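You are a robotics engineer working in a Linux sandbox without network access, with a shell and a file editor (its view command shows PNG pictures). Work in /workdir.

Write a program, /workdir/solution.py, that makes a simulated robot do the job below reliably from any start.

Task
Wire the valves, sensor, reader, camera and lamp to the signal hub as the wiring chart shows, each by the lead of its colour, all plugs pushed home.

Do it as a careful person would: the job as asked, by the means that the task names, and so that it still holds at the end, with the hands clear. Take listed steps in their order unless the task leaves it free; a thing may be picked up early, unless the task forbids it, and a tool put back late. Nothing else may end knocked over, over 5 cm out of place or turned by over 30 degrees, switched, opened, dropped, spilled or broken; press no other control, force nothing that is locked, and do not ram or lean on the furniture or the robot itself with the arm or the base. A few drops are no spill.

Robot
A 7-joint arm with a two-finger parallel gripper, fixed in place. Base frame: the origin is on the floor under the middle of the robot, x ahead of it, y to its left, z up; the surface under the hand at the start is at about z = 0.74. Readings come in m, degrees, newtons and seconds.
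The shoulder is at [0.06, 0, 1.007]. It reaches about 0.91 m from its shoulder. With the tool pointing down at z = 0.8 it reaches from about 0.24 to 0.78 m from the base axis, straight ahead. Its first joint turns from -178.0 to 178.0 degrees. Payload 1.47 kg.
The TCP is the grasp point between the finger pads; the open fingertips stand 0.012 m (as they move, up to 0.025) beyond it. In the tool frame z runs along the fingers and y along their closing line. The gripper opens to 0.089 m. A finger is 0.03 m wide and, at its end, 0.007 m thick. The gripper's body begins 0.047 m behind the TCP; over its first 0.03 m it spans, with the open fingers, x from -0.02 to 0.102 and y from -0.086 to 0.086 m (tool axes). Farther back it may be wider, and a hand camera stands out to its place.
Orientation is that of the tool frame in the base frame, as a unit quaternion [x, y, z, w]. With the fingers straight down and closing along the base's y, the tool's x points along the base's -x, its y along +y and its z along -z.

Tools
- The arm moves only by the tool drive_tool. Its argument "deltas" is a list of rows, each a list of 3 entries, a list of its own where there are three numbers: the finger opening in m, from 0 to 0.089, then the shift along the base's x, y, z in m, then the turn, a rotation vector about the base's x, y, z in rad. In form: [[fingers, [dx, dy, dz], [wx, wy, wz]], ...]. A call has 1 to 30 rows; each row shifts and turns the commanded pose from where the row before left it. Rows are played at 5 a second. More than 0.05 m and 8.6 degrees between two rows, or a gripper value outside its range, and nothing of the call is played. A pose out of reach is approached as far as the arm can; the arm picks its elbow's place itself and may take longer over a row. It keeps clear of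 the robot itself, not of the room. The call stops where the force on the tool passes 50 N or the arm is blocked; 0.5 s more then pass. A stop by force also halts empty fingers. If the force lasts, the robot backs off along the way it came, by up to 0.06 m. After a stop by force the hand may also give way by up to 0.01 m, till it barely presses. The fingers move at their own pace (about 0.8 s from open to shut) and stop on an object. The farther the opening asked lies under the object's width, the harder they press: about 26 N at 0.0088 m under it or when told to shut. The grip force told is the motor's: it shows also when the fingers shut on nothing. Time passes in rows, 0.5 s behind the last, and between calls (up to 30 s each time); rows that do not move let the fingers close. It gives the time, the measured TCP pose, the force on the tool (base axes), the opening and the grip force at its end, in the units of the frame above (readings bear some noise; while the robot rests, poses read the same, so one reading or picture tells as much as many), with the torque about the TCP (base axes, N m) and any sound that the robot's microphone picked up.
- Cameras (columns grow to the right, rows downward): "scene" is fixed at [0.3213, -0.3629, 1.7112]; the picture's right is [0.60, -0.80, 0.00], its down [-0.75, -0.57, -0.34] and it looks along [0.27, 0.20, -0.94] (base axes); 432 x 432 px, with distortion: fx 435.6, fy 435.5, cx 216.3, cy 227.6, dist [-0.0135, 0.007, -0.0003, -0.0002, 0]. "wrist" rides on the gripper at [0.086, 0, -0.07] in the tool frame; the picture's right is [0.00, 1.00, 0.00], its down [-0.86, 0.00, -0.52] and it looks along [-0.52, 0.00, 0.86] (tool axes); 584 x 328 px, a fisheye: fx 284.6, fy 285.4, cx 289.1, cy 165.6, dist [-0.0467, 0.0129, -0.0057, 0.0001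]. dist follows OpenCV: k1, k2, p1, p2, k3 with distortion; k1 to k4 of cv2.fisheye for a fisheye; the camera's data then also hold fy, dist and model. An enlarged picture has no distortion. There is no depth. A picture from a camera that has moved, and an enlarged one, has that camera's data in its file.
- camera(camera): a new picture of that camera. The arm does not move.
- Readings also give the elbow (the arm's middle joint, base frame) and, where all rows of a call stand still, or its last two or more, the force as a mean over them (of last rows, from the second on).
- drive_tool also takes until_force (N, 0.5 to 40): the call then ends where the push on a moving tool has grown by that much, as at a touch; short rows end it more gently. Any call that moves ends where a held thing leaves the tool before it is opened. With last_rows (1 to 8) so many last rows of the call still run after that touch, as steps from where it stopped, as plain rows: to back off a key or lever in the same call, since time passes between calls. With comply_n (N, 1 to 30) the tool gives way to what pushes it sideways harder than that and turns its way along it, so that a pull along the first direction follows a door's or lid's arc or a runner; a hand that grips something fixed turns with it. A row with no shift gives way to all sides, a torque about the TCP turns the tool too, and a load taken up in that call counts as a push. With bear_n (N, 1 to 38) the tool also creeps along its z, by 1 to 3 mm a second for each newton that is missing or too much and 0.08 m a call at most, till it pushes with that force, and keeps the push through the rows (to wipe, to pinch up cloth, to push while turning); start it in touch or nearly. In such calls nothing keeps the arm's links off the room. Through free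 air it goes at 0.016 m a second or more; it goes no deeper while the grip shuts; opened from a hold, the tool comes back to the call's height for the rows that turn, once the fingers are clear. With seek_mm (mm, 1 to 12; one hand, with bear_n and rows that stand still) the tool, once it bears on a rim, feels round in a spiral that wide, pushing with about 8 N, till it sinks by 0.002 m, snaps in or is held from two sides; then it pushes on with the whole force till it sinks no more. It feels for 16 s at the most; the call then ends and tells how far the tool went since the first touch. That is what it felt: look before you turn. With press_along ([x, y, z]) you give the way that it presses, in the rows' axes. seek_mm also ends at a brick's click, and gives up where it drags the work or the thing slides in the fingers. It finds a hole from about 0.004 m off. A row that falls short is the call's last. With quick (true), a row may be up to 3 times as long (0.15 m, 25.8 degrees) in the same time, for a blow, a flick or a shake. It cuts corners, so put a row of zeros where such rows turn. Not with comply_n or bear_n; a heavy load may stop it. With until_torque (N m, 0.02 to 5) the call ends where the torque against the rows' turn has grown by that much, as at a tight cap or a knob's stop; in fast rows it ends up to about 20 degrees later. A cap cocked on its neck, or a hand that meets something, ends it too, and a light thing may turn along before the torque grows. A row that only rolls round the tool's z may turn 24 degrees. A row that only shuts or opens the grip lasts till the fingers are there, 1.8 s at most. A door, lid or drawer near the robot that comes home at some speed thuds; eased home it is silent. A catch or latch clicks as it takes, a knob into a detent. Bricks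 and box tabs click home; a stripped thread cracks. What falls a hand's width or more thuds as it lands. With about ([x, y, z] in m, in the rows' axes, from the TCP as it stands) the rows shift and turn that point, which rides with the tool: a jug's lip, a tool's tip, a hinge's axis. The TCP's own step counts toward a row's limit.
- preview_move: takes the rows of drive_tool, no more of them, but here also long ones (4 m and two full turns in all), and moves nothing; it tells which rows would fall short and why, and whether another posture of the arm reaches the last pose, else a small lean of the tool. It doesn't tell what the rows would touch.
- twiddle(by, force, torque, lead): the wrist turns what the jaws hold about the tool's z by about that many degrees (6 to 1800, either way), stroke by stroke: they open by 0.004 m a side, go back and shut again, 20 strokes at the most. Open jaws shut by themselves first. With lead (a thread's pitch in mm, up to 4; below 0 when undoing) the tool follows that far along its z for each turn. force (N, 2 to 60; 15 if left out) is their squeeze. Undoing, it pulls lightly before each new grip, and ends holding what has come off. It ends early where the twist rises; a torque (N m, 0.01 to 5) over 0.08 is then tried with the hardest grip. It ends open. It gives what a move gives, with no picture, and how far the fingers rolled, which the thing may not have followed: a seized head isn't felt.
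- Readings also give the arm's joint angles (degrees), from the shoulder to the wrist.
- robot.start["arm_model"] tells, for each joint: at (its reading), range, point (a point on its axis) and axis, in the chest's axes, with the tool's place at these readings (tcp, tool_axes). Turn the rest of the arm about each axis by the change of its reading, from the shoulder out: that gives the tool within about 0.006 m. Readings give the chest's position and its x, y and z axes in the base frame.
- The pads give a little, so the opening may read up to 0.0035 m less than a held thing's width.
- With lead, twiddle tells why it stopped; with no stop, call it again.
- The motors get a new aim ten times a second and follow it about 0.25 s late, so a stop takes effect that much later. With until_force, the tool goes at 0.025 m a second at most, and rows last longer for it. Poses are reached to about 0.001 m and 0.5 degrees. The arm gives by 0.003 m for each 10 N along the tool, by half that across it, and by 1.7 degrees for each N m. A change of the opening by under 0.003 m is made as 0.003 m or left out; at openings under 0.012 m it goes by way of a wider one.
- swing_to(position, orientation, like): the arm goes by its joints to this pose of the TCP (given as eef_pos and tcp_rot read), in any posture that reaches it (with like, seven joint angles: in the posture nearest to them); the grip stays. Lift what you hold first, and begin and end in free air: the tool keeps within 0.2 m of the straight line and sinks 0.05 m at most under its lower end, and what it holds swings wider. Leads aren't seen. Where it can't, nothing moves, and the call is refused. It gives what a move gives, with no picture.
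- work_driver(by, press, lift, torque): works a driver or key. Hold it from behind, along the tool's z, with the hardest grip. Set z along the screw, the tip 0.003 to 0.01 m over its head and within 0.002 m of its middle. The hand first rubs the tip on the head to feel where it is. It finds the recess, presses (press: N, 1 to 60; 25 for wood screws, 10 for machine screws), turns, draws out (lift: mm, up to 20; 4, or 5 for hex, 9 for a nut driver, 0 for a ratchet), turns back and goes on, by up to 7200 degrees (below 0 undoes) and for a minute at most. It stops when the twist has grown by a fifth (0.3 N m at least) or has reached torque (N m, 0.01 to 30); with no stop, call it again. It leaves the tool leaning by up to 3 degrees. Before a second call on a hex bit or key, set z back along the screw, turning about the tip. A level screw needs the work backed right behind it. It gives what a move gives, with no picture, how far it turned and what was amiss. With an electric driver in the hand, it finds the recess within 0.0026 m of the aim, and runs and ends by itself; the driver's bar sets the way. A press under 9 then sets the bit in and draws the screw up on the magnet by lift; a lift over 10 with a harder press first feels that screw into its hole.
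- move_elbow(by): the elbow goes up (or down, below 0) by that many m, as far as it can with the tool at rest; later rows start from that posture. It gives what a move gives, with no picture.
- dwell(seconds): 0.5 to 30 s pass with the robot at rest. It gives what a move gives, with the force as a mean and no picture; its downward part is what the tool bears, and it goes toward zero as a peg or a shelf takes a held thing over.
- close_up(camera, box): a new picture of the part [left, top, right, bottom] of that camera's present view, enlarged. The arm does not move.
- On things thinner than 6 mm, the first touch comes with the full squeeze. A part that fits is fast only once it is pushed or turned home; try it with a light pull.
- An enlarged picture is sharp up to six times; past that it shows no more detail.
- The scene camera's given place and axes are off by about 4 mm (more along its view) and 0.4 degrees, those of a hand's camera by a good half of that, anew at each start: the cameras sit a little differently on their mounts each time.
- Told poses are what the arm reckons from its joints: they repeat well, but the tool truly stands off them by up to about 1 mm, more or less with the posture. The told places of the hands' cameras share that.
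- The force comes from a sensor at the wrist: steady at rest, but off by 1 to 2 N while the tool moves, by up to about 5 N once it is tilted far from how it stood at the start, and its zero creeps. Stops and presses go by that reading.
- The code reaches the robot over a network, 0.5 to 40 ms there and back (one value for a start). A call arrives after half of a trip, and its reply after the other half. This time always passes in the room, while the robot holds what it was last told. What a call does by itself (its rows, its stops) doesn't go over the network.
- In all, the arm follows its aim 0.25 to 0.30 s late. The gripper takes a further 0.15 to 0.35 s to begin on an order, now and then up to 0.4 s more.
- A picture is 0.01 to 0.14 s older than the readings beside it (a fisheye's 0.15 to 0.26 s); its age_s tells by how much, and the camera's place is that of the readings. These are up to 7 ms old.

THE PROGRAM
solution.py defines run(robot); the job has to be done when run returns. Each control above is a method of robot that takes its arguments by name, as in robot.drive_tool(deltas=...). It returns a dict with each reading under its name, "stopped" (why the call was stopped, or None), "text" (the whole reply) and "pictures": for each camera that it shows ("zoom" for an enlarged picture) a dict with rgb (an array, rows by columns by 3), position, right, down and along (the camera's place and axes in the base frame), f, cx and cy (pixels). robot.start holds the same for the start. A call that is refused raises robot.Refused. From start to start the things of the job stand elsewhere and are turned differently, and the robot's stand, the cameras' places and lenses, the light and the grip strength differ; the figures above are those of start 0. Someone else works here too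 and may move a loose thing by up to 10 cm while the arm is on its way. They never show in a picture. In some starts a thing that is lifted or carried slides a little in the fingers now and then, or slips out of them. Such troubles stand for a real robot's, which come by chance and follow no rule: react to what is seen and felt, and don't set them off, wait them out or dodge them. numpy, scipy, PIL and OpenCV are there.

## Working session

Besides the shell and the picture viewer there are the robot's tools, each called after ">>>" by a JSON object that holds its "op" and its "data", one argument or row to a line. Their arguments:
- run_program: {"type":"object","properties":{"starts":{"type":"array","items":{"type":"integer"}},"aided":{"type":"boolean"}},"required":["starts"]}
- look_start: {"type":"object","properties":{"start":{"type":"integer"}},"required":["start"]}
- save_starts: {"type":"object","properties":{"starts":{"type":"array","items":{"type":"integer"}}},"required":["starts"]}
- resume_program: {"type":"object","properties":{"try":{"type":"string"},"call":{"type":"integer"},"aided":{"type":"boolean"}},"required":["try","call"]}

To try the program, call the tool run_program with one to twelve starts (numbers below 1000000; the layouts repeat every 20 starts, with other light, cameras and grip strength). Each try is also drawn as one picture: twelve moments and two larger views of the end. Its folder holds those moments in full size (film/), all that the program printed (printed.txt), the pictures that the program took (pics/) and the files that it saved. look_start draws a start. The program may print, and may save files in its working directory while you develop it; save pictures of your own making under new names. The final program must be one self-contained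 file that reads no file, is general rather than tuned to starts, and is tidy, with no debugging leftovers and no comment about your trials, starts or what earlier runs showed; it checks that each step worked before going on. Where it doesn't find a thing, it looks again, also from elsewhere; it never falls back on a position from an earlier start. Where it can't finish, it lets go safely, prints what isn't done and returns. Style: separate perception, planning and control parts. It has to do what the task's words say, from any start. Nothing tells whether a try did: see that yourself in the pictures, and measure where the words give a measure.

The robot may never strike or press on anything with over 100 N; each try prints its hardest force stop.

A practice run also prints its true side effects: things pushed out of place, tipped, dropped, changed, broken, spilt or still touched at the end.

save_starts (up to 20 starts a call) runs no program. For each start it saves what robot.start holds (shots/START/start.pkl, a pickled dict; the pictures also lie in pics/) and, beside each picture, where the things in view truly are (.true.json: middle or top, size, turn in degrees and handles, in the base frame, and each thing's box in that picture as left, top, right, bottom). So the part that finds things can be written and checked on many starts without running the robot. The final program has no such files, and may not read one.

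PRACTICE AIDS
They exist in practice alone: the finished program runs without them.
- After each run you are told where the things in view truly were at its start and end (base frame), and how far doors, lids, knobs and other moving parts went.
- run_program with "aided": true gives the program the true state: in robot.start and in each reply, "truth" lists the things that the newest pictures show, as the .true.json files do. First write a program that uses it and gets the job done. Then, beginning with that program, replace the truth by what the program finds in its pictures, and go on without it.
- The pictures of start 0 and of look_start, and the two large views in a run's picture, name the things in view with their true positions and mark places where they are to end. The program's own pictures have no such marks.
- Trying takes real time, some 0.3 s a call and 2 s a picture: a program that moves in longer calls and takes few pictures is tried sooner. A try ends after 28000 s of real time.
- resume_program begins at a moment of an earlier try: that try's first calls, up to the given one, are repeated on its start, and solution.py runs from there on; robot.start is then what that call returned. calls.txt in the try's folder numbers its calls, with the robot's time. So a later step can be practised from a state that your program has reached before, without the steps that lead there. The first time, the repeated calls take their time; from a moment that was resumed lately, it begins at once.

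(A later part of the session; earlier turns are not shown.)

View /workdir/dev/a.png

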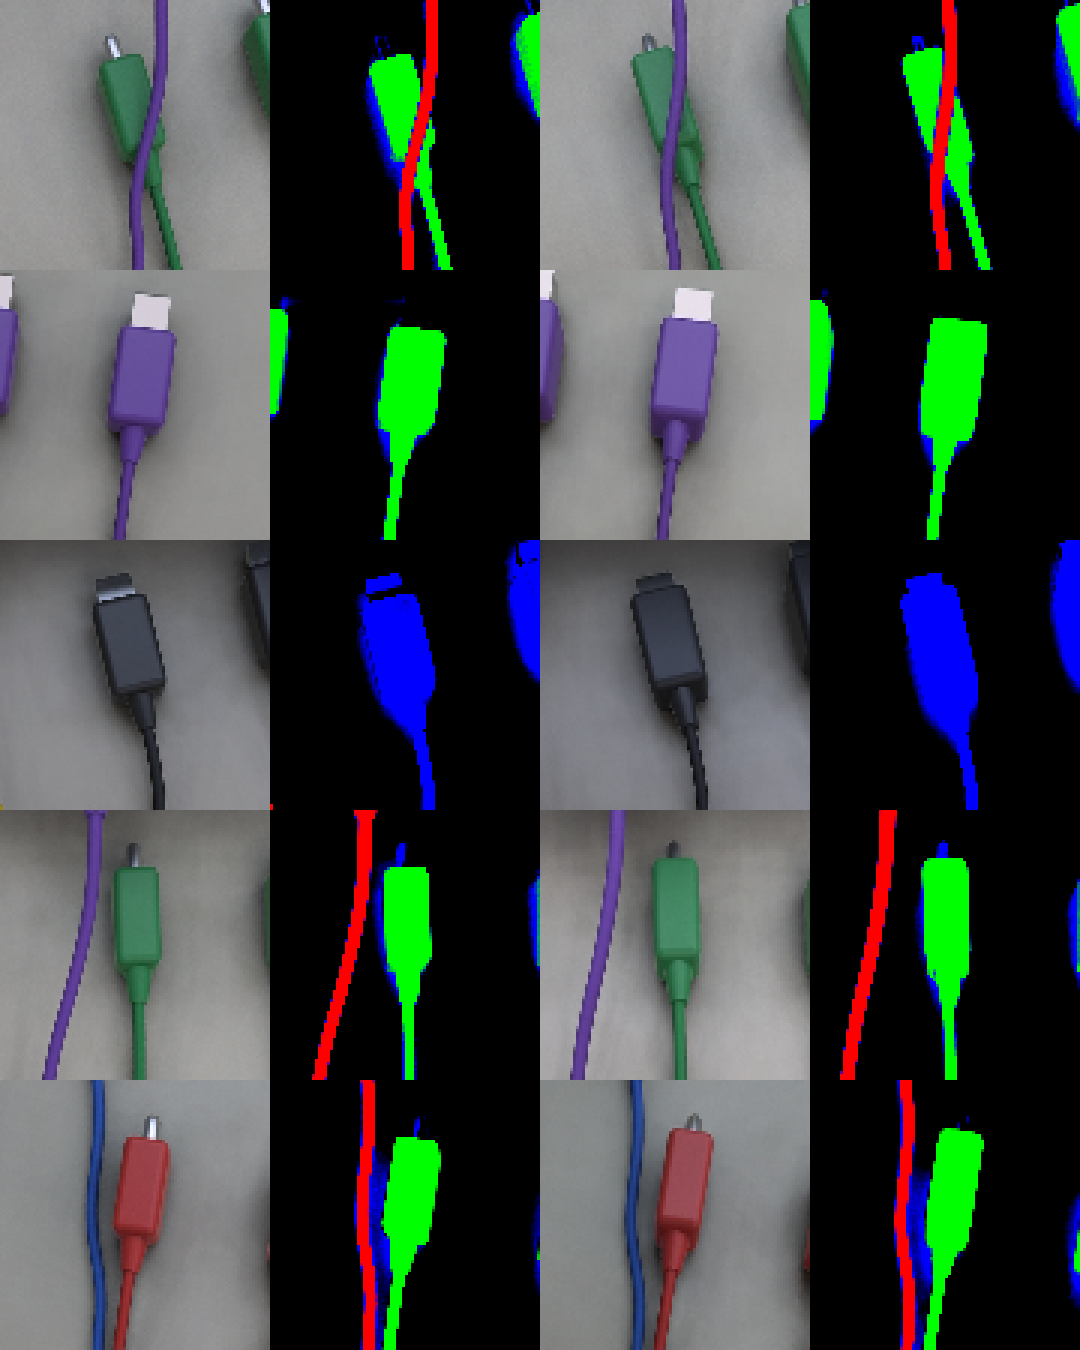

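```bash
cd /workdir; ls; wc -l src/*.py; cat src/00_head.py src/10_view.py
```

```text
build.sh
dev
pics
runs
shots
solution.py
src
src_v1
start0
  192 src/00_head.py
   93 src/10_view.py
  133 src/20_rail.py
   96 src/30_chart.py
  203 src/40_plugs.py
  238 src/50_plan.py
  120 src/60_hand.py
  339 src/70_job.py
 1414 total
"""Wire the devices on the rail to the signal hub as the wiring chart shows.

Perception   finds the sockets, calibrates the hand camera on them, reads the chart and fits a
             model of a plug to its outline, on the table and between the fingers.
Planning     picks the order of the leads, a grip that is clear of everything, and the arm's posture.
Control      moves the hand, takes a plug and pushes it home by force.
The job at the end of the file ties the three together and checks each step.

Lengths are in metres, angles in degrees. Poses are 4 x 4 matrices. A plug's frame lies in the middle
of its body's front face and a socket's frame in the middle of its mouth; both have x along the
way in and z up.
"""
import functools
import itertools
from dataclasses import dataclass, field

import cv2
import numpy as np
from scipy import ndimage
from scipy.optimize import least_squares, linear_sum_assignment
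from scipy.spatial.transform import Rotation

# ======================================================================================
# The parts
# ======================================================================================

TABLE_GUESS = 0.74
SOCKET_HEIGHT = 0.040
HUB_PITCH = 0.040
HUB_PLACES = (2.5 - np.arange(6)) * HUB_PITCH
HOUSING_HEIGHT = 0.082

BODY_LENGTH = 0.032
BODY_HEIGHT = 0.015
BODY_ROUNDING = 0.003
BOOT_LENGTH = 0.011
BOOT_RADII = (0.00475, 0.00285)
CORD_RADIUS = 0.002

FINGER_REACH = 0.0245
FINGER_HALF_WIDTH = 0.015
WIDE_OPEN = 0.089

HUES = {"red": 357.0, "yellow": 48.0, "green": 138.0, "blue": 221.0, "purple": 268.0}
COLOURS = (*HUES, "black")


@dataclass(frozen=True)
class PlugKind:
    """A kind of plug: the mouth of its socket, the width of its body, the length of its tip."""
    mouth: tuple
    width: float
    tip: float
    keyed: bool


PLUG_KINDS = (
    PlugKind((0.0065, 0.0065), 0.015, 0.0095, False),
    PlugKind((0.0045, 0.0045), 0.015, 0.0140, False),
    PlugKind((0.0134, 0.0057), 0.019, 0.0090, True),
    PlugKind((0.0131, 0.0092), 0.019, 0.0130, True),
)


@dataclass(eq=False)
class Socket:
    pose: np.ndarray
    kind: PlugKind
    name: str = "a socket"
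    filled: bool = False


@dataclass(eq=False)
class Lead:
    """A row of the chart. Its sockets are listed from left to right."""
    colour: str
    sockets: list
    last_seen: list = field(default_factory=list)
    tows: int = 0
    missed_grips: int = 0

    @property
    def kind(self):
        return self.sockets[0].kind

    @property
    def open_sockets(self):
        return [socket for socket in self.sockets if not socket.filled]


@dataclass
class Rail:
    """The row of housings. Its frame lies in their common front face, at the middle of the hub."""
    pose: np.ndarray
    hub: list
    devices: list

    @property
    def sockets(self):
        return self.hub + self.devices

    @property
    def table(self):
        return self.pose[2, 3] - SOCKET_HEIGHT

    @property
    def yaw(self):
        return yaw_of(self.pose)

    @property
    def ends(self):
        places = [self.along(socket.pose) for socket in self.sockets]
        return min(places) - 0.035, max(places) + 0.035

    def along(self, pose):
        """How far to the left of the hub's middle a pose lies."""
        return (invert(self.pose) @ pose)[1, 3]


class Trouble(Exception):
    """A step did not work."""


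# ======================================================================================
# Geometry
# ======================================================================================

def frame(position=(0.0, 0.0, 0.0), rotation=np.eye(3)):
    pose = np.eye(4)
    pose[:3, :3], pose[:3, 3] = rotation, position
    return pose


def shift(x=0.0, y=0.0, z=0.0):
    return frame((x, y, z))


def turn(axis, degrees):
    return frame(rotation=Rotation.from_euler(axis, degrees, degrees=True).as_matrix())


def nudge(vector):
    """The pose of a shift and a rotation vector in radians."""
    return frame(vector[:3], cv2.Rodrigues(np.array(vector[3:], float))[0])


def invert(pose):
    return frame(-pose[:3, :3].T @ pose[:3, 3], pose[:3, :3].T)


def apply(pose, points):
    return np.asarray(points, float) @ pose[:3, :3].T + pose[:3, 3]


def rotation_between(start, end):
    """The rotation vector, in base axes and radians, that turns one pose into the other."""
    return Rotation.from_matrix(end[:3, :3] @ start[:3, :3].T).as_rotvec()


def distance(a, b):
    return float(np.linalg.norm(a[:3, 3] - b[:3, 3]))


def yaw_of(pose):
    return float(np.degrees(np.arctan2(pose[1, 0], pose[0, 0])))


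def level(position, yaw):
    return frame(position) @ turn("z", yaw)


def leaning(lean):
    """The tool in a level frame: fingers down, camera behind, the wrist leaning back."""
    return turn("y", 180.0 - lean)


def lean_of(tool):
    return float(np.degrees(np.arctan2(tool[2, 0], -tool[2, 2])))


def flattened(pose):
    return level(pose[:3, 3], yaw_of(pose))


def wrapped(degrees):
    return (degrees + 180) % 360 - 180


def grid(*axes):
    return np.stack(np.meshgrid(*axes, indexing="ij"), -1).reshape(-1, len(axes))


# ======================================================================================
# Perception: pictures
# ======================================================================================

class View:
    """A picture and the camera that took it. mount_error corrects the camera's told pose."""

    def __init__(self, picture, mount_error=np.zeros(6), balance=np.ones(3)):
        self.rgb = picture["rgb"].astype(np.float32) * np.float32(balance)
        axes = np.array([picture["right"], picture["down"], picture["along"]], float).T
        self.told = frame(picture["position"], Rotation.from_matrix(axes).as_matrix())
        self.pose = self.told @ nudge(mount_error)
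        self.focal = np.array([picture["f"], picture.get("fy", picture["f"])], float)
        self.centre = np.array([picture["cx"], picture["cy"]], float)
        self.fisheye = np.array(picture["dist"], float) if picture.get("model") == "fisheye" else None
        self.size = np.array(self.rgb.shape[1::-1])

    def smooth(self):
        return blur(self.rgb, 1.0)

    def scale(self, pose):
        """Pixels to a metre at a place."""
        return self.focal[0] / distance(self.pose, pose)

    def project(self, points, pose=None):
        pose = self.pose if pose is None else pose
        local = (np.asarray(points, float) - pose[:3, 3]) @ pose[:3, :3]
        if self.fisheye is None:
            return local[..., :2] / np.maximum(local[..., 2:], 1e-6) * self.focal + self.centre
        radius = np.hypot(local[..., 0], local[..., 1]) + 1e-12
        angle = np.arctan2(radius, local[..., 2])
        bent = angle * np.polyval([*self.fisheye[::-1], 1.0], np.minimum(angle, 1.3) ** 2)
        return local[..., :2] * (bent / radius)[..., None] * self.focal + self.centre

    def shows(self, pixels, margin=1.0):
        inside = ((pixels >= margin) & (pixels <= self.size - 1 - margin)).all(-1)
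        if self.fisheye is not None:
            inside &= np.linalg.norm((pixels - self.centre) / self.focal, axis=-1) < 0.95
        return inside

    def detail(self, plane, half_width, half_height):
        """Pixels to a metre on a patch of the y-z plane of a pose; none unless all of it shows."""
        corners = [(0.0, y * half_width, z * half_height) for y, z in ((1, 1), (1, -1), (-1, -1), (-1, 1))]
        pixels = self.project(apply(plane, corners))
        area = cv2.contourArea(np.float32(pixels)) * self.shows(pixels).all()
        return np.sqrt(area / (4 * half_width * half_height))

    def resample(self, plane, columns, rows):
        """The picture as it would look on the y-z plane of a pose, and which of its pixels are seen."""
        y, z = np.meshgrid(columns, rows)
        pixels = self.project(apply(plane, np.stack([np.zeros_like(y), y, z], -1)))
        return sample(self.rgb, pixels), self.shows(pixels)


def sample(image, pixels):
    pixels = np.asarray(pixels, np.float32)
    return cv2.remap(image, pixels[..., 0], pixels[..., 1], cv2.INTER_LINEAR, borderMode=cv2.BORDER_REPLICATE)


def blur(image, sigma):
    return cv2.GaussianBlur(image, (0, 0), sigma)


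def disc(diameter):
    size = int(diameter) | 1
    return cv2.getStructuringElement(cv2.MORPH_ELLIPSE, (size, size))


def ramp(value, low, high):
    return np.clip((value - low) / (high - low), 0.0, 1.0).astype(np.float32)


def hue_likeness(rgb):
    """For each bright colour, how much each pixel looks like it, from 0 to 1."""
    hue, saturation, value = cv2.split(cv2.cvtColor(np.float32(rgb) / 255, cv2.COLOR_RGB2HSV))
    vivid = ramp(saturation * value / (value + 0.04), 0.24, 0.40)
    return {name: vivid * ramp(np.abs((hue - centre + 180) % 360 - 180), 28.0, 18.0)
            for name, centre in HUES.items()}


def colour_likeness(rgb, span):
    """hue_likeness plus black: dark against what lies within span pixels, and cooler than a shadow."""
    likeness = hue_likeness(rgb)
    grey = rgb.mean(-1)
    window = np.ones((int(span) | 1,) * 2, np.uint8)
    ground = cv2.morphologyEx(blur(grey, 1.0), cv2.MORPH_CLOSE, window)
    cool = (rgb[..., 2] - rgb[..., 0]) / (grey + 10)
    dark = ramp(grey / (ground + 1) - 1.2 * np.clip(cool, -0.1, 0.2), 0.62, 0.42)
    likeness["black"] = dark * (1 - np.max(list(likeness.values()), axis=0))
    return likeness
```

```bash
cd /workdir; cat src/40_plugs.py
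```

```text
# ======================================================================================
# Perception: the plugs
# ======================================================================================

MAP_STEP = 0.001
FINGERS_RISE = 0.11
SHADED_RIM = 0.0001
ON_TABLE = (0.004, 0.004, 0.00001, 0.01, 0.01, 10.0)
ON_CORDS = (0.004, 0.004, 0.004, 4.0, 6.0, 10.0)
IN_HAND = (0.001, 0.001, 0.001, 0.3, 1.0, 0.3)
SLID_IN_HAND = (0.004, 0.001, 0.004, 0.3, 8.0, 0.3)
IN_SOCKET = (0.004, 0.001, 0.0005, 1.0, 2.0, 2.0)


@functools.cache
def plug_parts(width):
    """A plug's body, boot and first bit of cord, each as points whose convex hull it is."""
    a, b = grid(*[np.linspace(0, np.pi / 2, 6)] * 2).T
    corner = BODY_ROUNDING * np.stack([np.cos(a) * np.cos(b), np.cos(a) * np.sin(b), np.sin(a)], -1)
    core = np.array([BODY_LENGTH, width, BODY_HEIGHT]) / 2 - BODY_ROUNDING - SHADED_RIM
    body = (grid(*[(-1, 1)] * 3)[:, None] * (core + corner)).reshape(-1, 3) - [BODY_LENGTH / 2, 0, 0]
    angles = np.linspace(0, 2 * np.pi, 24, endpoint=False)

    def ring(back, radius):
        return np.stack([np.full_like(angles, -back), radius * np.cos(angles), radius * np.sin(angles)], -1)

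    end = BODY_LENGTH + BOOT_LENGTH
    boot = np.vstack([ring(BODY_LENGTH, BOOT_RADII[0]), ring(end, BOOT_RADII[1])])
    return body, boot, np.vstack([ring(end, CORD_RADIUS), ring(end + 0.008, CORD_RADIUS)])


class TableMap:
    """A view laid flat on the table, at the height of a lying plug's axis, and the colours in it."""

    def __init__(self, view, rail):
        self.view, self.rail = view, rail
        self.plane = rail.pose @ shift(z=BODY_HEIGHT / 2 - SOCKET_HEIGHT)
        self.camera = (invert(self.plane) @ view.pose)[:3, 3]
        self.corner = np.array([self.camera[1] + 0.35, 0.08])
        across, ahead = (self.corner[i] - np.arange(0, size, MAP_STEP) for i, size in enumerate((0.7, 0.52)))
        y, x = np.meshgrid(across, ahead)
        pixels = view.project(apply(self.plane, np.stack([x, y, np.zeros_like(x)], -1)))
        low, high = rail.ends
        housings = (x > -0.007) & (y > low - 0.03) & (y < high + 0.03)
        rise = (pixels[..., 1] - view.centre[1]) / view.focal[1]
        self.seen = np.float32(view.shows(pixels) & ~housings & (rise < FINGERS_RISE))
        rgb = sample(view.rgb, pixels)
        table = np.median(rgb[self.seen > 0], axis=0) + 1
        self.rgb = rgb * (table.mean() / table)
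        self.likeness = {name: like * self.seen for name, like in colour_likeness(self.rgb, 0.06 / MAP_STEP).items()}

    def cells(self, points):
        """Where in the map points show, as (column, row)."""
        local = apply(invert(self.plane), points)
        flat = self.camera + (local - self.camera) * self.camera[2] / (self.camera[2] - local[..., 2:])
        return (self.corner - flat[..., [1, 0]]) / MAP_STEP

    def pose_at(self, cell, yaw):
        y, x = self.corner - np.asarray(cell) * MAP_STEP
        return self.plane @ level((x, y, 0.0), yaw)

    def pattern(self, cell, yaw, width, radius=42):
        """Weights for a plug with its body's middle at a cell: positive on it, negative around it."""
        pose = self.pose_at(cell, yaw) @ shift(BODY_LENGTH / 2)
        body, boot, cord = masks = np.zeros((3, 2 * radius + 1, 2 * radius + 1), np.uint8)
        for mask, part in zip(masks, plug_parts(width)):
            corners = np.int32(16 * (self.cells(apply(pose, part)) - cell + radius))
            cv2.fillConvexPoly(mask, cv2.convexHull(corners), 1, shift=4)
        whole = body | boot | cord
        inside = cv2.erode(whole, disc(3)) * (1.0 + 2.0 * (1 - body))
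        around = cv2.dilate(body | boot, disc(11)) & ~cv2.dilate(whole, disc(3))
        return np.float32(inside / inside.sum() - around / around.sum())

    def find_plugs(self, colour, width):
        """The loose plugs of a colour, the clearest first."""
        like = self.likeness[colour]
        labels, count = ndimage.label(cv2.morphologyEx(np.uint8(like > 0.4), cv2.MORPH_OPEN, disc(9)))
        padded = np.pad(like, 60)
        found = []
        for rows, columns in ndimage.find_objects(labels):
            if max(rows.stop - rows.start, columns.stop - columns.start) > 110:
                continue
            middle = np.array([columns.start + columns.stop, rows.start + rows.stop]) // 2
            patch = padded[rows.start + 8:rows.stop + 112, columns.start + 8:columns.stop + 112]
            yaws = np.arange(-180, 180, 6)
            scores = np.array([cv2.matchTemplate(patch, self.pattern(middle, yaw, width), cv2.TM_CCORR) for yaw in yaws])
            best = scores.max(0)
            for row, column in np.argwhere((best == cv2.dilate(best, disc(11))) & (best > 0.45)):
                cell = (columns.start - 10 + column, rows.start - 10 + row)
                found.append((best[row, column], self.pose_at(cell, yaws[scores[:, row, column].argmax()])))
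        plugs = []
        for score, pose in sorted(found, key=lambda entry: -entry[0]):
            if all(distance(pose, other) > 0.013 for _, other in plugs):
                plugs.append((score, pose))
        return [(score, pose @ shift(BODY_LENGTH / 2)) for score, pose in plugs]


def outline(view, pose, width):
    """Points of the plug, in its own frame, that lie on its outline in a view, and the normals there."""
    parts = plug_parts(width)
    flats = [np.float32(view.project(apply(pose, part))) for part in parts]
    hulls = [cv2.convexHull(flat, returnPoints=False)[:, 0] for flat in flats]
    spacing = 0.0007 * view.scale(pose)
    points, normals = [], []
    for i in (0, 1):
        ring = np.append(hulls[i], hulls[i][0])
        lengths = np.append(0, np.cumsum(np.linalg.norm(np.diff(flats[i][ring], axis=0), axis=1)))
        marks = np.arange(0, lengths[-1], spacing)
        spots, pixels = (np.stack([np.interp(marks, lengths, axis) for axis in data[ring].T], -1)
                         for data in (parts[i], flats[i]))
        tangents = np.roll(pixels, -1, 0) - np.roll(pixels, 1, 0)
        clear = [all(cv2.pointPolygonTest(flats[j][hulls[j]], tuple(pixel), True) < -spacing
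                     for j in range(3) if j != i) for pixel in pixels]
        points.append(spots[clear])
        normals.append((tangents[:, ::-1] * [1, -1] / np.linalg.norm(tangents, axis=1)[:, None])[clear])
    return np.vstack(points), np.vstack(normals)


def find_edges(view, colour, pixels, normals, reach):
    """Along each normal, the strongest edge within reach pixels at which the colour ends, and its strength."""
    steps = np.arange(-np.ceil(reach) - 3, np.ceil(reach) + 3.1, 0.5)
    profiles = sample(view.smooth, pixels[:, None] + normals[:, None] * steps[:, None])
    slope = np.gradient(np.sqrt(profiles), axis=1)[:, 6:-6]
    size = np.linalg.norm(slope, axis=2)
    if colour in HUES:
        like = hue_likeness(profiles)[colour]
        strength = size * np.clip(like[:, :-12] - like[:, 12:], 0.05, 1.0)
    else:
        strength = size * np.where(slope.sum(2) > 0, 1.0, 0.5)
    best = np.clip(strength.argmax(1), 1, size.shape[1] - 2)
    before, peak, after = (size[np.arange(len(best)), best + i] for i in (-1, 0, 1))
    between = np.clip((after - before) / np.maximum(4 * peak - 2 * (before + after), 1e-6), -1, 1)
    offsets = steps[6:-6][best] + 0.5 * between
    return pixels + normals * offsets[:, None], strength.max(1) * view.shows(pixels)


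def fit_plug(views, guess, colour, width, spread, start=np.zeros(6)):
    """The plug's pose that fits its outline in the views, and the share of the outline that is borne out.
    spread tells how far from the guess it may be, along and about its own axes."""
    sigmas = np.array([*spread[:3], *np.radians(spread[3:])])
    change = np.array(start, float)
    for reach in (0.003, 0.002, 0.0012, 0.0008, 0.0005, 0.0005):
        pose = guess @ nudge(change)
        slopes, misses, trust = [], [], []
        for view in views:
            points, normals = outline(view, pose, width)
            scale = view.scale(pose)
            pixels = view.project(apply(pose, points))
            edges, strength = find_edges(view, colour, pixels, normals, max(reach * scale, 1.5))
            moved = [view.project(apply(guess @ nudge(change + 1e-5 * axis), points)) for axis in np.eye(6)]
            slopes.append((((moved - pixels) * normals).sum(-1) / (1e-5 * scale)).T)
            misses.append(((edges - pixels) * normals).sum(-1) / scale)
            trust.append(ramp(strength, 0.03, 0.2))
        slopes, misses, trust = map(np.concatenate, (slopes, misses, trust))
        step = np.zeros(6)
        for _ in range(6):
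            tolerance = 0.3 * reach
            weights = trust / (1 + ((misses - slopes @ step) / tolerance) ** 2) / (3 * tolerance) ** 2
            normal = slopes.T @ (slopes * weights[:, None]) + np.diag(sigmas ** -2)
            step = np.linalg.solve(normal, slopes.T @ (weights * misses) - change / sigmas ** 2)
        change += step
    return guess @ nudge(change), float(np.mean(trust * (np.abs(misses - slopes @ step) < 0.0003)))


def best_fit(view, guess, lead, spread, starts):
    fits = [fit_plug([view], guess, lead.colour, lead.kind.width, spread, start) for start in starts]
    return max(fits, key=lambda fit: fit[1])


def fit_lying_plug(views, guess, lead, table):
    """fit_plug for a loose plug: flat on the table, unless the views agree that it lies on something."""
    plug, share = fit_plug(views, guess, lead.colour, lead.kind.width, ON_CORDS)
    ends = apply(plug, [(0.0, 0.0, 0.0), (-BODY_LENGTH, 0.0, 0.0)])[:, 2] - BODY_HEIGHT / 2 - table
    if len(views) > 1 and ends.max() > 0.0025:
        return plug, share
    flat = level((*plug[:2, 3], table + BODY_HEIGHT / 2), yaw_of(plug))
    return fit_plug(views[-1:], flat, lead.colour, lead.kind.width, ON_TABLE)


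def fit_held_plug(view, guess, lead):
    """fit_plug for a plug between the fingers: as it was taken, unless it has clearly slid or tipped."""
    taken = best_fit(view, guess, lead, IN_HAND, [np.zeros(6)])
    starts = [(0, 0, up, 0, np.radians(pitch), 0)
              for up, pitch in itertools.product((0, -0.003, 0.003, -0.007, -0.011), (0, -12, 12))]
    slid = best_fit(view, guess, lead, SLID_IN_HAND, starts)
    return slid if slid[1] > 1.15 * taken[1] else taken


def fit_seated_plug(view, mouth, lead):
    """fit_plug for a plug in a socket, which may stand out of it."""
    return best_fit(view, mouth, lead, IN_SOCKET, [(-gap, 0, 0, 0, 0, 0) for gap in (0.0, 0.003, 0.006, 0.009)])


def clutter_at(maps, points, colours=COLOURS, unseen=0.0):
    """How surely something lies or hangs at each point: all maps that show it must show the same colour."""
    readings = []
    for table_map in maps:
        cells = table_map.cells(points)[None]
        likeness = np.array([sample(table_map.likeness[colour], cells)[0] for colour in colours])
        readings.append(np.where(sample(table_map.seen, cells)[0] > 0.99, likeness, np.nan))
    return np.nan_to_num(np.fmin.reduce(readings), nan=unseen).max(0)
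```

```bash
cd /workdir; cat src/50_plan.py src/60_hand.py
```

```text
# ======================================================================================
# Planning
# ======================================================================================

ELBOW_RIGHT = (-85, 65, 85, 120, -80, 55, -130)
ELBOW_LEFT = (85, 65, -85, 120, 80, 55, 130)
TWIST_LIMIT = 20.0
OVER_TABLE = 0.0018
OVER_CORDS = 0.0048
BEST_LEAN = 17.0
BODY_GRIPS = (0.0195, 0.025, 0.030, 0.035)
TOW_GRIPS = (0.004, 0.012, 0.020, 0.028, 0.037, 0.049, 0.055)
GAPS = (0.006, 0.0035, 0.0018)
RELEASE_GAP = 0.008


@dataclass
class Grip:
    """The tool's pose around a plug, the opening to come down with, the thickness that the fingers
    should shut on, and how bad the choice is."""
    tool: np.ndarray
    opening: float
    thickness: float
    cost: float


def block(low, high, step):
    return grid(*[np.linspace(a, b, int(np.ceil((b - a) / step)) + 1) for a, b in zip(low, high)])


@functools.cache
def gripper_points(opening):
    """Points that fill the gripper, in the tool's frame."""
    inner = opening / 2
    half = np.vstack([
        block((-FINGER_HALF_WIDTH, inner, 0.016), (FINGER_HALF_WIDTH, inner + 0.007, FINGER_REACH), 0.005),
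        block((-FINGER_HALF_WIDTH, inner, -0.015), (FINGER_HALF_WIDTH, inner + 0.012, 0.016), 0.007),
        block((-0.012, inner, -0.030), (0.012, inner + 0.026, -0.015), 0.013),
        block((-0.020, 0.0, -0.047), (0.020, 0.065, -0.030), 0.02),
        block((-0.028, 0.0, -0.120), (0.028, 0.050, -0.047), 0.028),
        block((-0.058, 0.0, -0.120), (-0.030, 0.018, -0.080), 0.02),
        block((0.070, 0.0, -0.100), (0.107, 0.045, -0.067), 0.04)])
    return np.vstack([half, half * [1, -1, 1]])


def plug_boxes(pose, width):
    """A plug as obstacles, each a frame with a low and a high corner."""
    half, boot = BODY_HEIGHT / 2, BOOT_RADII[0] - 0.001
    return [(pose, (-BODY_LENGTH, -width / 2, -half), (0.0, width / 2, half)),
            (pose, (-BODY_LENGTH - BOOT_LENGTH, -boot, -boot), (-BODY_LENGTH, boot, boot))]


def rail_boxes(rail, but=None):
    """The housings, what may stand on the devices, the chart behind them and the plugs that are in."""
    floor = rail.pose @ shift(z=-SOCKET_HEIGHT)
    low, high = rail.ends
    boxes = [(floor, (0.0, low - 0.02, 0.0), (0.2, high + 0.02, HOUSING_HEIGHT)),
             (floor, (0.065, low, 0.0), (0.3, high, 0.2))]
    boxes += [(socket.pose, (0.008, -0.035, 0.0), (0.1, 0.035, 0.125)) for socket in rail.devices]
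    for socket in rail.sockets:
        if socket.filled and socket is not but:
            boxes += plug_boxes(socket.pose, socket.kind.width)
    return boxes


def least_distance(points, boxes):
    """How near points come to the obstacles, below zero where they are inside one."""
    least, middle = np.inf, frame(points.mean(0))
    for pose, low, high in boxes:
        if distance(pose, middle) < 0.15 + np.linalg.norm(np.subtract(high, low)):
            local = apply(invert(pose), points)
            least = min(least, np.maximum(low - local, local - high).max(1).min())
    return least


def clearance(tool, opening, boxes):
    return least_distance(apply(tool, gripper_points(round(opening, 4))), boxes)


def least_lean(point):
    """The lean that the arm needs to get the tool out to a place."""
    return float(np.interp(np.hypot(point[0], point[1]), (0.75, 0.84), (0.0, 20.0)))


def in_reach(tool):
    outward = np.degrees(np.arcsin(tool[:2, 2] @ tool[:2, 3] / np.linalg.norm(tool[:2, 3])))
    return np.linalg.norm(tool[:2, 3]) < 0.755 + 0.0045 * outward


def bearing(point):
    return float(np.degrees(np.arctan2(point[1], point[0])))


def room_to_turn(posture, tools):
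    """How many degrees the last joint has to spare at the worst of these poses."""
    twists = [wrapped(bearing(tool[:3, 3]) - yaw_of(tool @ turn("z", 90)) + 90) for tool in tools]
    return TWIST_LIMIT + (min(twists) if posture is ELBOW_RIGHT else -max(twists))


def choose_posture(tools, present):
    """The side for the elbow that leaves the last joint room for all these poses."""
    if present is not None and room_to_turn(present, tools) > 5:
        return present
    return max((ELBOW_RIGHT, ELBOW_LEFT), key=lambda posture: room_to_turn(posture, tools))


def tool_around(plug, floor, back, lean, side=0.0):
    """The tool with its fingertips on both sides of a plug, their middle this far back from its front,
    their lowest corner no lower than floor."""
    underside = apply(plug, [-min(back, BODY_LENGTH), 0, 0])[2] - BODY_HEIGHT / 2
    height = max(floor, underside + 0.0005) + FINGER_HALF_WIDTH * np.sin(np.radians(lean)) - plug[2, 3]
    return flattened(plug) @ shift(-back, side, height) @ leaning(lean) @ shift(z=-FINGER_REACH)


def contact_share(tool, plug):
    """How much of the flat of the plug's side the pads cover."""
    flat = BODY_HEIGHT / 2 - BODY_ROUNDING
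    side = block((BODY_ROUNDING - BODY_LENGTH, 0, -flat), (-BODY_ROUNDING, 0, flat), 0.001)
    local = apply(invert(tool) @ plug, side)
    return float(np.mean((np.abs(local[:, 0]) < FINGER_HALF_WIDTH) & (local[:, 2] < FINGER_REACH - 0.001)))


def thickness_at(back, width):
    """What the fingers shut on when their middle is this far back from a plug's front."""
    on_boot = back - FINGER_HALF_WIDTH - BODY_LENGTH
    return width if on_boot < 0 else 2 * float(np.interp(on_boot, (0, BOOT_LENGTH), BOOT_RADII))


class Surroundings:
    """A loose plug and what is around it: solid things as boxes, cords as clutter in the maps."""

    def __init__(self, plug, lead, rail, boxes, maps):
        self.plug, self.lead, self.rail, self.boxes = plug, lead, rail, boxes
        self.axes = np.arange(-0.085, 0.025, 0.002), np.arange(-0.032, 0.0321, 0.001), np.arange(0.002, 0.045, 0.002)
        ground = level((*plug[:2, 3], rail.table), yaw_of(plug))
        points = grid(*self.axes)
        others = [colour for colour in COLOURS if colour != lead.colour]
        rows = points.reshape(len(self.axes[0]), -1, 3)
        own, foreign = (np.concatenate([clutter_at(maps, apply(ground, row), colours) for row in rows])
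                        for colours in ([lead.colour], others))
        beside = np.abs(points[:, 1]) > np.where(points[:, 0] > -BODY_LENGTH - 0.004, lead.kind.width / 2, 0.005) + 0.003
        clutter = np.maximum(own * beside, foreign)
        self.points, self.clutter = points[clutter > 0.1], clutter[clutter > 0.1]

    def cords(self, back, lean, right, left):
        """How much cord lies on the table, and how much hangs above it, where the fingers come down
        between right and left of the plug's axis; each from 0 to 1."""
        x, y, z = self.points.T
        swept = (np.abs(x + back + z * np.tan(np.radians(lean))) < FINGER_HALF_WIDTH + 0.002) & (y > -right) & (y < left)
        return (min(self.clutter[swept & (z < 0.003)].sum() / 12, 1.0),
                min(self.clutter[swept & (z > 0.013)].sum() / 40, 1.0))

    def grips(self, back, lean):
        """The ways to come down around the plug at one place and lean."""
        thickness = thickness_at(back, self.lead.kind.width)
        for left, right, height in itertools.product(GAPS, GAPS, (OVER_TABLE, OVER_CORDS)):
            tool = tool_around(self.plug, self.rail.table + height, back, lean, (left - right) / 2)
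            opening = thickness + left + right
            room = clearance(tool, opening, self.boxes)
            if room > 0.0 and in_reach(tool):
                lying, hanging = self.cords(back, lean, *(thickness / 2 + gap + 0.007 for gap in (right, left)))
                cost = (0.0005 / min(left, right, room + 0.0005) + 0.0001 / max(left, right) + 1.5 * hanging
                        + (0.8 * lying if height == OVER_TABLE else 0.1 * lying))
                yield Grip(tool, opening, thickness, cost)


def plan_grip(around, socket):
    """The best grip by which a plug can be taken and pushed into a socket, or None."""
    plug, fixed, grips = around.plug, rail_boxes(around.rail, but=socket), []
    for back, lean in itertools.product(BODY_GRIPS, (5, 10, 15, 20, 25)):
        tool = tool_around(plug, around.rail.table + OVER_TABLE, back, lean)
        seated = socket.pose @ invert(plug) @ tool
        if (not in_reach(seated) or room_to_turn(choose_posture([tool, seated], None), [tool, seated]) < 0
                or clearance(seated, around.lead.kind.width + RELEASE_GAP, fixed) < 0.002):
            continue
        for grip in around.grips(back, lean):
            share = contact_share(grip.tool, plug)
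            grip.cost += 0.7 * max(0.55 - share, 0.0) + 0.015 * abs(lean - BEST_LEAN)
            if share > 0.15:
                grips.append(grip)
    return min(grips, key=lambda grip: grip.cost, default=None)


def plan_tow(around):
    """The best grip for dragging a plug out into the open, by its body or its boot, or None."""
    grips = []
    for back, lean in itertools.product(TOW_GRIPS, (0, 7, 14)):
        for grip in around.grips(back, lean):
            on_boot = grip.thickness < around.lead.kind.width
            corner = apply(grip.tool, (-FINGER_HALF_WIDTH, 0.0, FINGER_REACH))[2] - around.plug[2, 3]
            grip.cost += 0.15 + 60 * max(corner + 0.002, 0.0) if on_boot else 0.0
            if on_boot or contact_share(grip.tool, around.plug) > 0.12:
                grips.append(grip)
    return min(grips, key=lambda grip: grip.cost, default=None)


def plan_spot(around, grip, table_map, posture):
    """Where to lay a towed plug: near by, pointing at the rail, with room for the fingers on both sides."""
    lead, rail = around.lead, around.rail
    here, hold = invert(rail.pose) @ around.plug, invert(flattened(around.plug)) @ grip.tool
    others = [colour for colour in COLOURS if colour != lead.colour]
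    under = block((-0.045, -0.011, 0.0), (0.012, 0.011, 0.0), 0.003)
    beside = block((-0.040, -0.024, 0.0), (0.0, 0.024, 0.0), 0.003)
    anchors = [socket.pose @ shift(-BODY_LENGTH) for socket in lead.sockets if socket.filled]
    spots = []
    for ahead, left, straighten in grid(np.arange(-0.12, 0.07, 0.012), np.arange(-0.1, 0.11, 0.01), (0, 0.4, 0.7, 1)):
        yaw = yaw_of(here) * (1 - straighten)
        place = (here[0, 3] + ahead, here[1, 3] + left, BODY_HEIGHT / 2 - SOCKET_HEIGHT)
        spot = rail.pose @ level(place, yaw)
        if place[0] < -0.06 and all(distance(spot, anchor) < 0.28 for anchor in anchors):
            clutter = sum(clutter_at([table_map], apply(spot, zone), others, 1.0).mean() for zone in (under, beside))
            spots.append((4 * clutter + 4 * np.hypot(ahead, left) + 0.01 * abs(yaw), spot))
    for _, spot in sorted(spots, key=lambda entry: entry[0]):
        tool = spot @ hold
        if (in_reach(tool) and room_to_turn(posture, [tool]) > 0 and clearance(tool, grip.opening, around.boxes) > 0.001
                and least_distance(apply(spot, np.vstack([under, beside])), around.boxes) > 0.003):
            return spot
    raise Trouble(f"there is no free place for the {lead.colour} plug")


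def plan_order(leads, rail):
    """The order in which the cords come to lie over the fewest plugs that are still to be taken."""
    def trouble(order):
        return sum(covered_by[a][b] for a, b in itertools.combinations(order, 2))

    covered_by = {lead: {other: sum(rail.along(lead.sockets[1].pose) - 0.015 < rail.along(plug)
                                    < rail.along(lead.sockets[0].pose) + 0.015 for plug in other.last_seen)
                         for other in leads} for lead in leads}
    return min(itertools.permutations(leads), key=trouble)


def pairings(lead, rail):
    """Which plug may go to which socket, the longest way first: the cord then opens out, and the
    other plug stays where it lies. The left plug belongs to the left socket."""
    pairs = zip(sorted(lead.last_seen, key=lambda plug: -rail.along(plug)), lead.open_sockets)
    return sorted(pairs, key=lambda pair: -abs(rail.along(pair[0]) - rail.along(pair[1].pose)))


# ======================================================================================
# Control: the hand
# ======================================================================================

SHUT = 0.0
STILL = ([0.0] * 3, [0.0] * 3)
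SWING_PLACE = (0.44, 0.0, 1.03)


class Hand:
    """The arm, the gripper and the camera on it."""

    def __init__(self, robot):
        self.robot = robot
        self.reading = robot.start
        self.opening = WIDE_OPEN
        self.posture = None
        self.wide = View(robot.start["pictures"]["wrist"])
        self.mount = invert(self.pose) @ self.wide.told
        self.mount_error = np.zeros(6)
        self.balance = np.ones(3)

    @property
    def pose(self):
        return frame(self.reading["eef_pos"], Rotation.from_quat(self.reading["tcp_rot"]).as_matrix())

    @property
    def force(self):
        return np.array(self.reading.get("mean force", self.reading["force"]), float)

    @property
    def width(self):
        return self.reading["opening"]

    @property
    def snapped(self):
        return any(line.startswith("heard") and "snap" in line for line in self.reading["text"].splitlines())

    def drive(self, steps, **options):
        """Play rows of a shift and a turn. False where the robot stopped them early."""
        rows = [[float(self.opening), list(map(float, move)), list(map(float, spin))] for move, spin in steps]
        for first in range(0, len(rows), 30):
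            self.reading = self.robot.drive_tool(deltas=rows[first:first + 30], **options)
            if "out of reach" in self.reading["text"]:
                self.posture = None
                raise Trouble("a pose is out of reach")
            if self.reading["stopped"]:
                return False
        return True

    def steps(self, waypoints, stride, swivel):
        steps = []
        for start, end in zip((self.pose, *waypoints), waypoints):
            move, spin = end[:3, 3] - start[:3, 3], rotation_between(start, end)
            count = int(max(np.linalg.norm(move) / stride, np.degrees(np.linalg.norm(spin)) / swivel)) + 1
            steps += [(move / count, spin / count)] * count
        return steps

    def move(self, *waypoints, stride=0.04, rest=1):
        """Go through free air."""
        if not self.drive(self.steps(waypoints, stride, 7.0) + [STILL] * rest):
            raise Trouble(f"the arm was stopped: {self.reading['stopped']}")

    def feel(self, *waypoints, force, stride=0.005):
        """Go slowly until the way ends or something resists. True where the way was free."""
        return self.drive(self.steps(waypoints, stride, 3.0), until_force=force)

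    def slide(self, held, target):
        """Shift, without turning, until something held is at a place. The joints then keep their
        direction, and their play does not show."""
        self.move(frame(target[:3, 3] - (self.pose @ held)[:3, 3]) @ self.pose, stride=0.005)

    def set_fingers(self, opening):
        self.opening = opening
        self.drive([STILL] * 3)

    def retire(self):
        """Go high over the table and well back from the rail."""
        rise = frame((0.0, 0.0, max(0.92 - self.pose[2, 3], 0.0)))
        self.move(frame((-0.04, 0.0, 0.0)) @ rise @ self.pose, frame(SWING_PLACE) @ leaning(20), rest=0)

    def take_posture(self, posture):
        """Bring the elbow to one side."""
        if posture is self.posture:
            return
        if distance(self.pose, frame(SWING_PLACE)) > 0.1:
            self.retire()
        orientation = Rotation.from_matrix(leaning(20)[:3, :3]).as_quat()
        try:
            self.reading = self.robot.swing_to(position=list(SWING_PLACE), orientation=list(orientation), like=list(posture))
        except self.robot.Refused as refusal:
            raise Trouble(f"the arm could not change its posture: {refusal}") from refusal
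        self.posture = posture

    def travel(self, tool):
        """Go to a pose with empty fingers, over the top of the plugs and cords, and come to rest for a picture."""
        self.take_posture(choose_posture([tool], self.posture))
        self.move(tool, rest=2)

    def viewpoint(self, point, span, lean, yaw, rise=0.0):
        """The tool's pose from which a point shows span away, rise degrees above the picture's middle."""
        tool = turn("z", yaw) @ leaning(lean)
        seen = apply(tool @ self.mount @ turn("x", rise), [0.0, 0.0, span])
        return frame(np.asarray(point) - seen) @ tool

    def view_of(self, reply):
        return View(next(iter(reply["pictures"].values())), self.mount_error, self.balance)

    def look(self):
        return self.view_of(self.robot.camera(camera="wrist"))

    def look_closely(self, point, radius):
        """An enlarged picture of what lies within a radius of a point."""
        camera = self.pose @ self.mount @ nudge(self.mount_error)
        half = int(np.clip(radius * self.wide.focal[0] / distance(camera, frame(point)), 50, 160))
        column, row = np.clip(self.wide.project(point, camera), half, self.wide.size - half).astype(int).tolist()
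        box = [column - half, row - half, column + half, row + half]
        return self.view_of(self.robot.close_up(camera="wrist", box=box))
```

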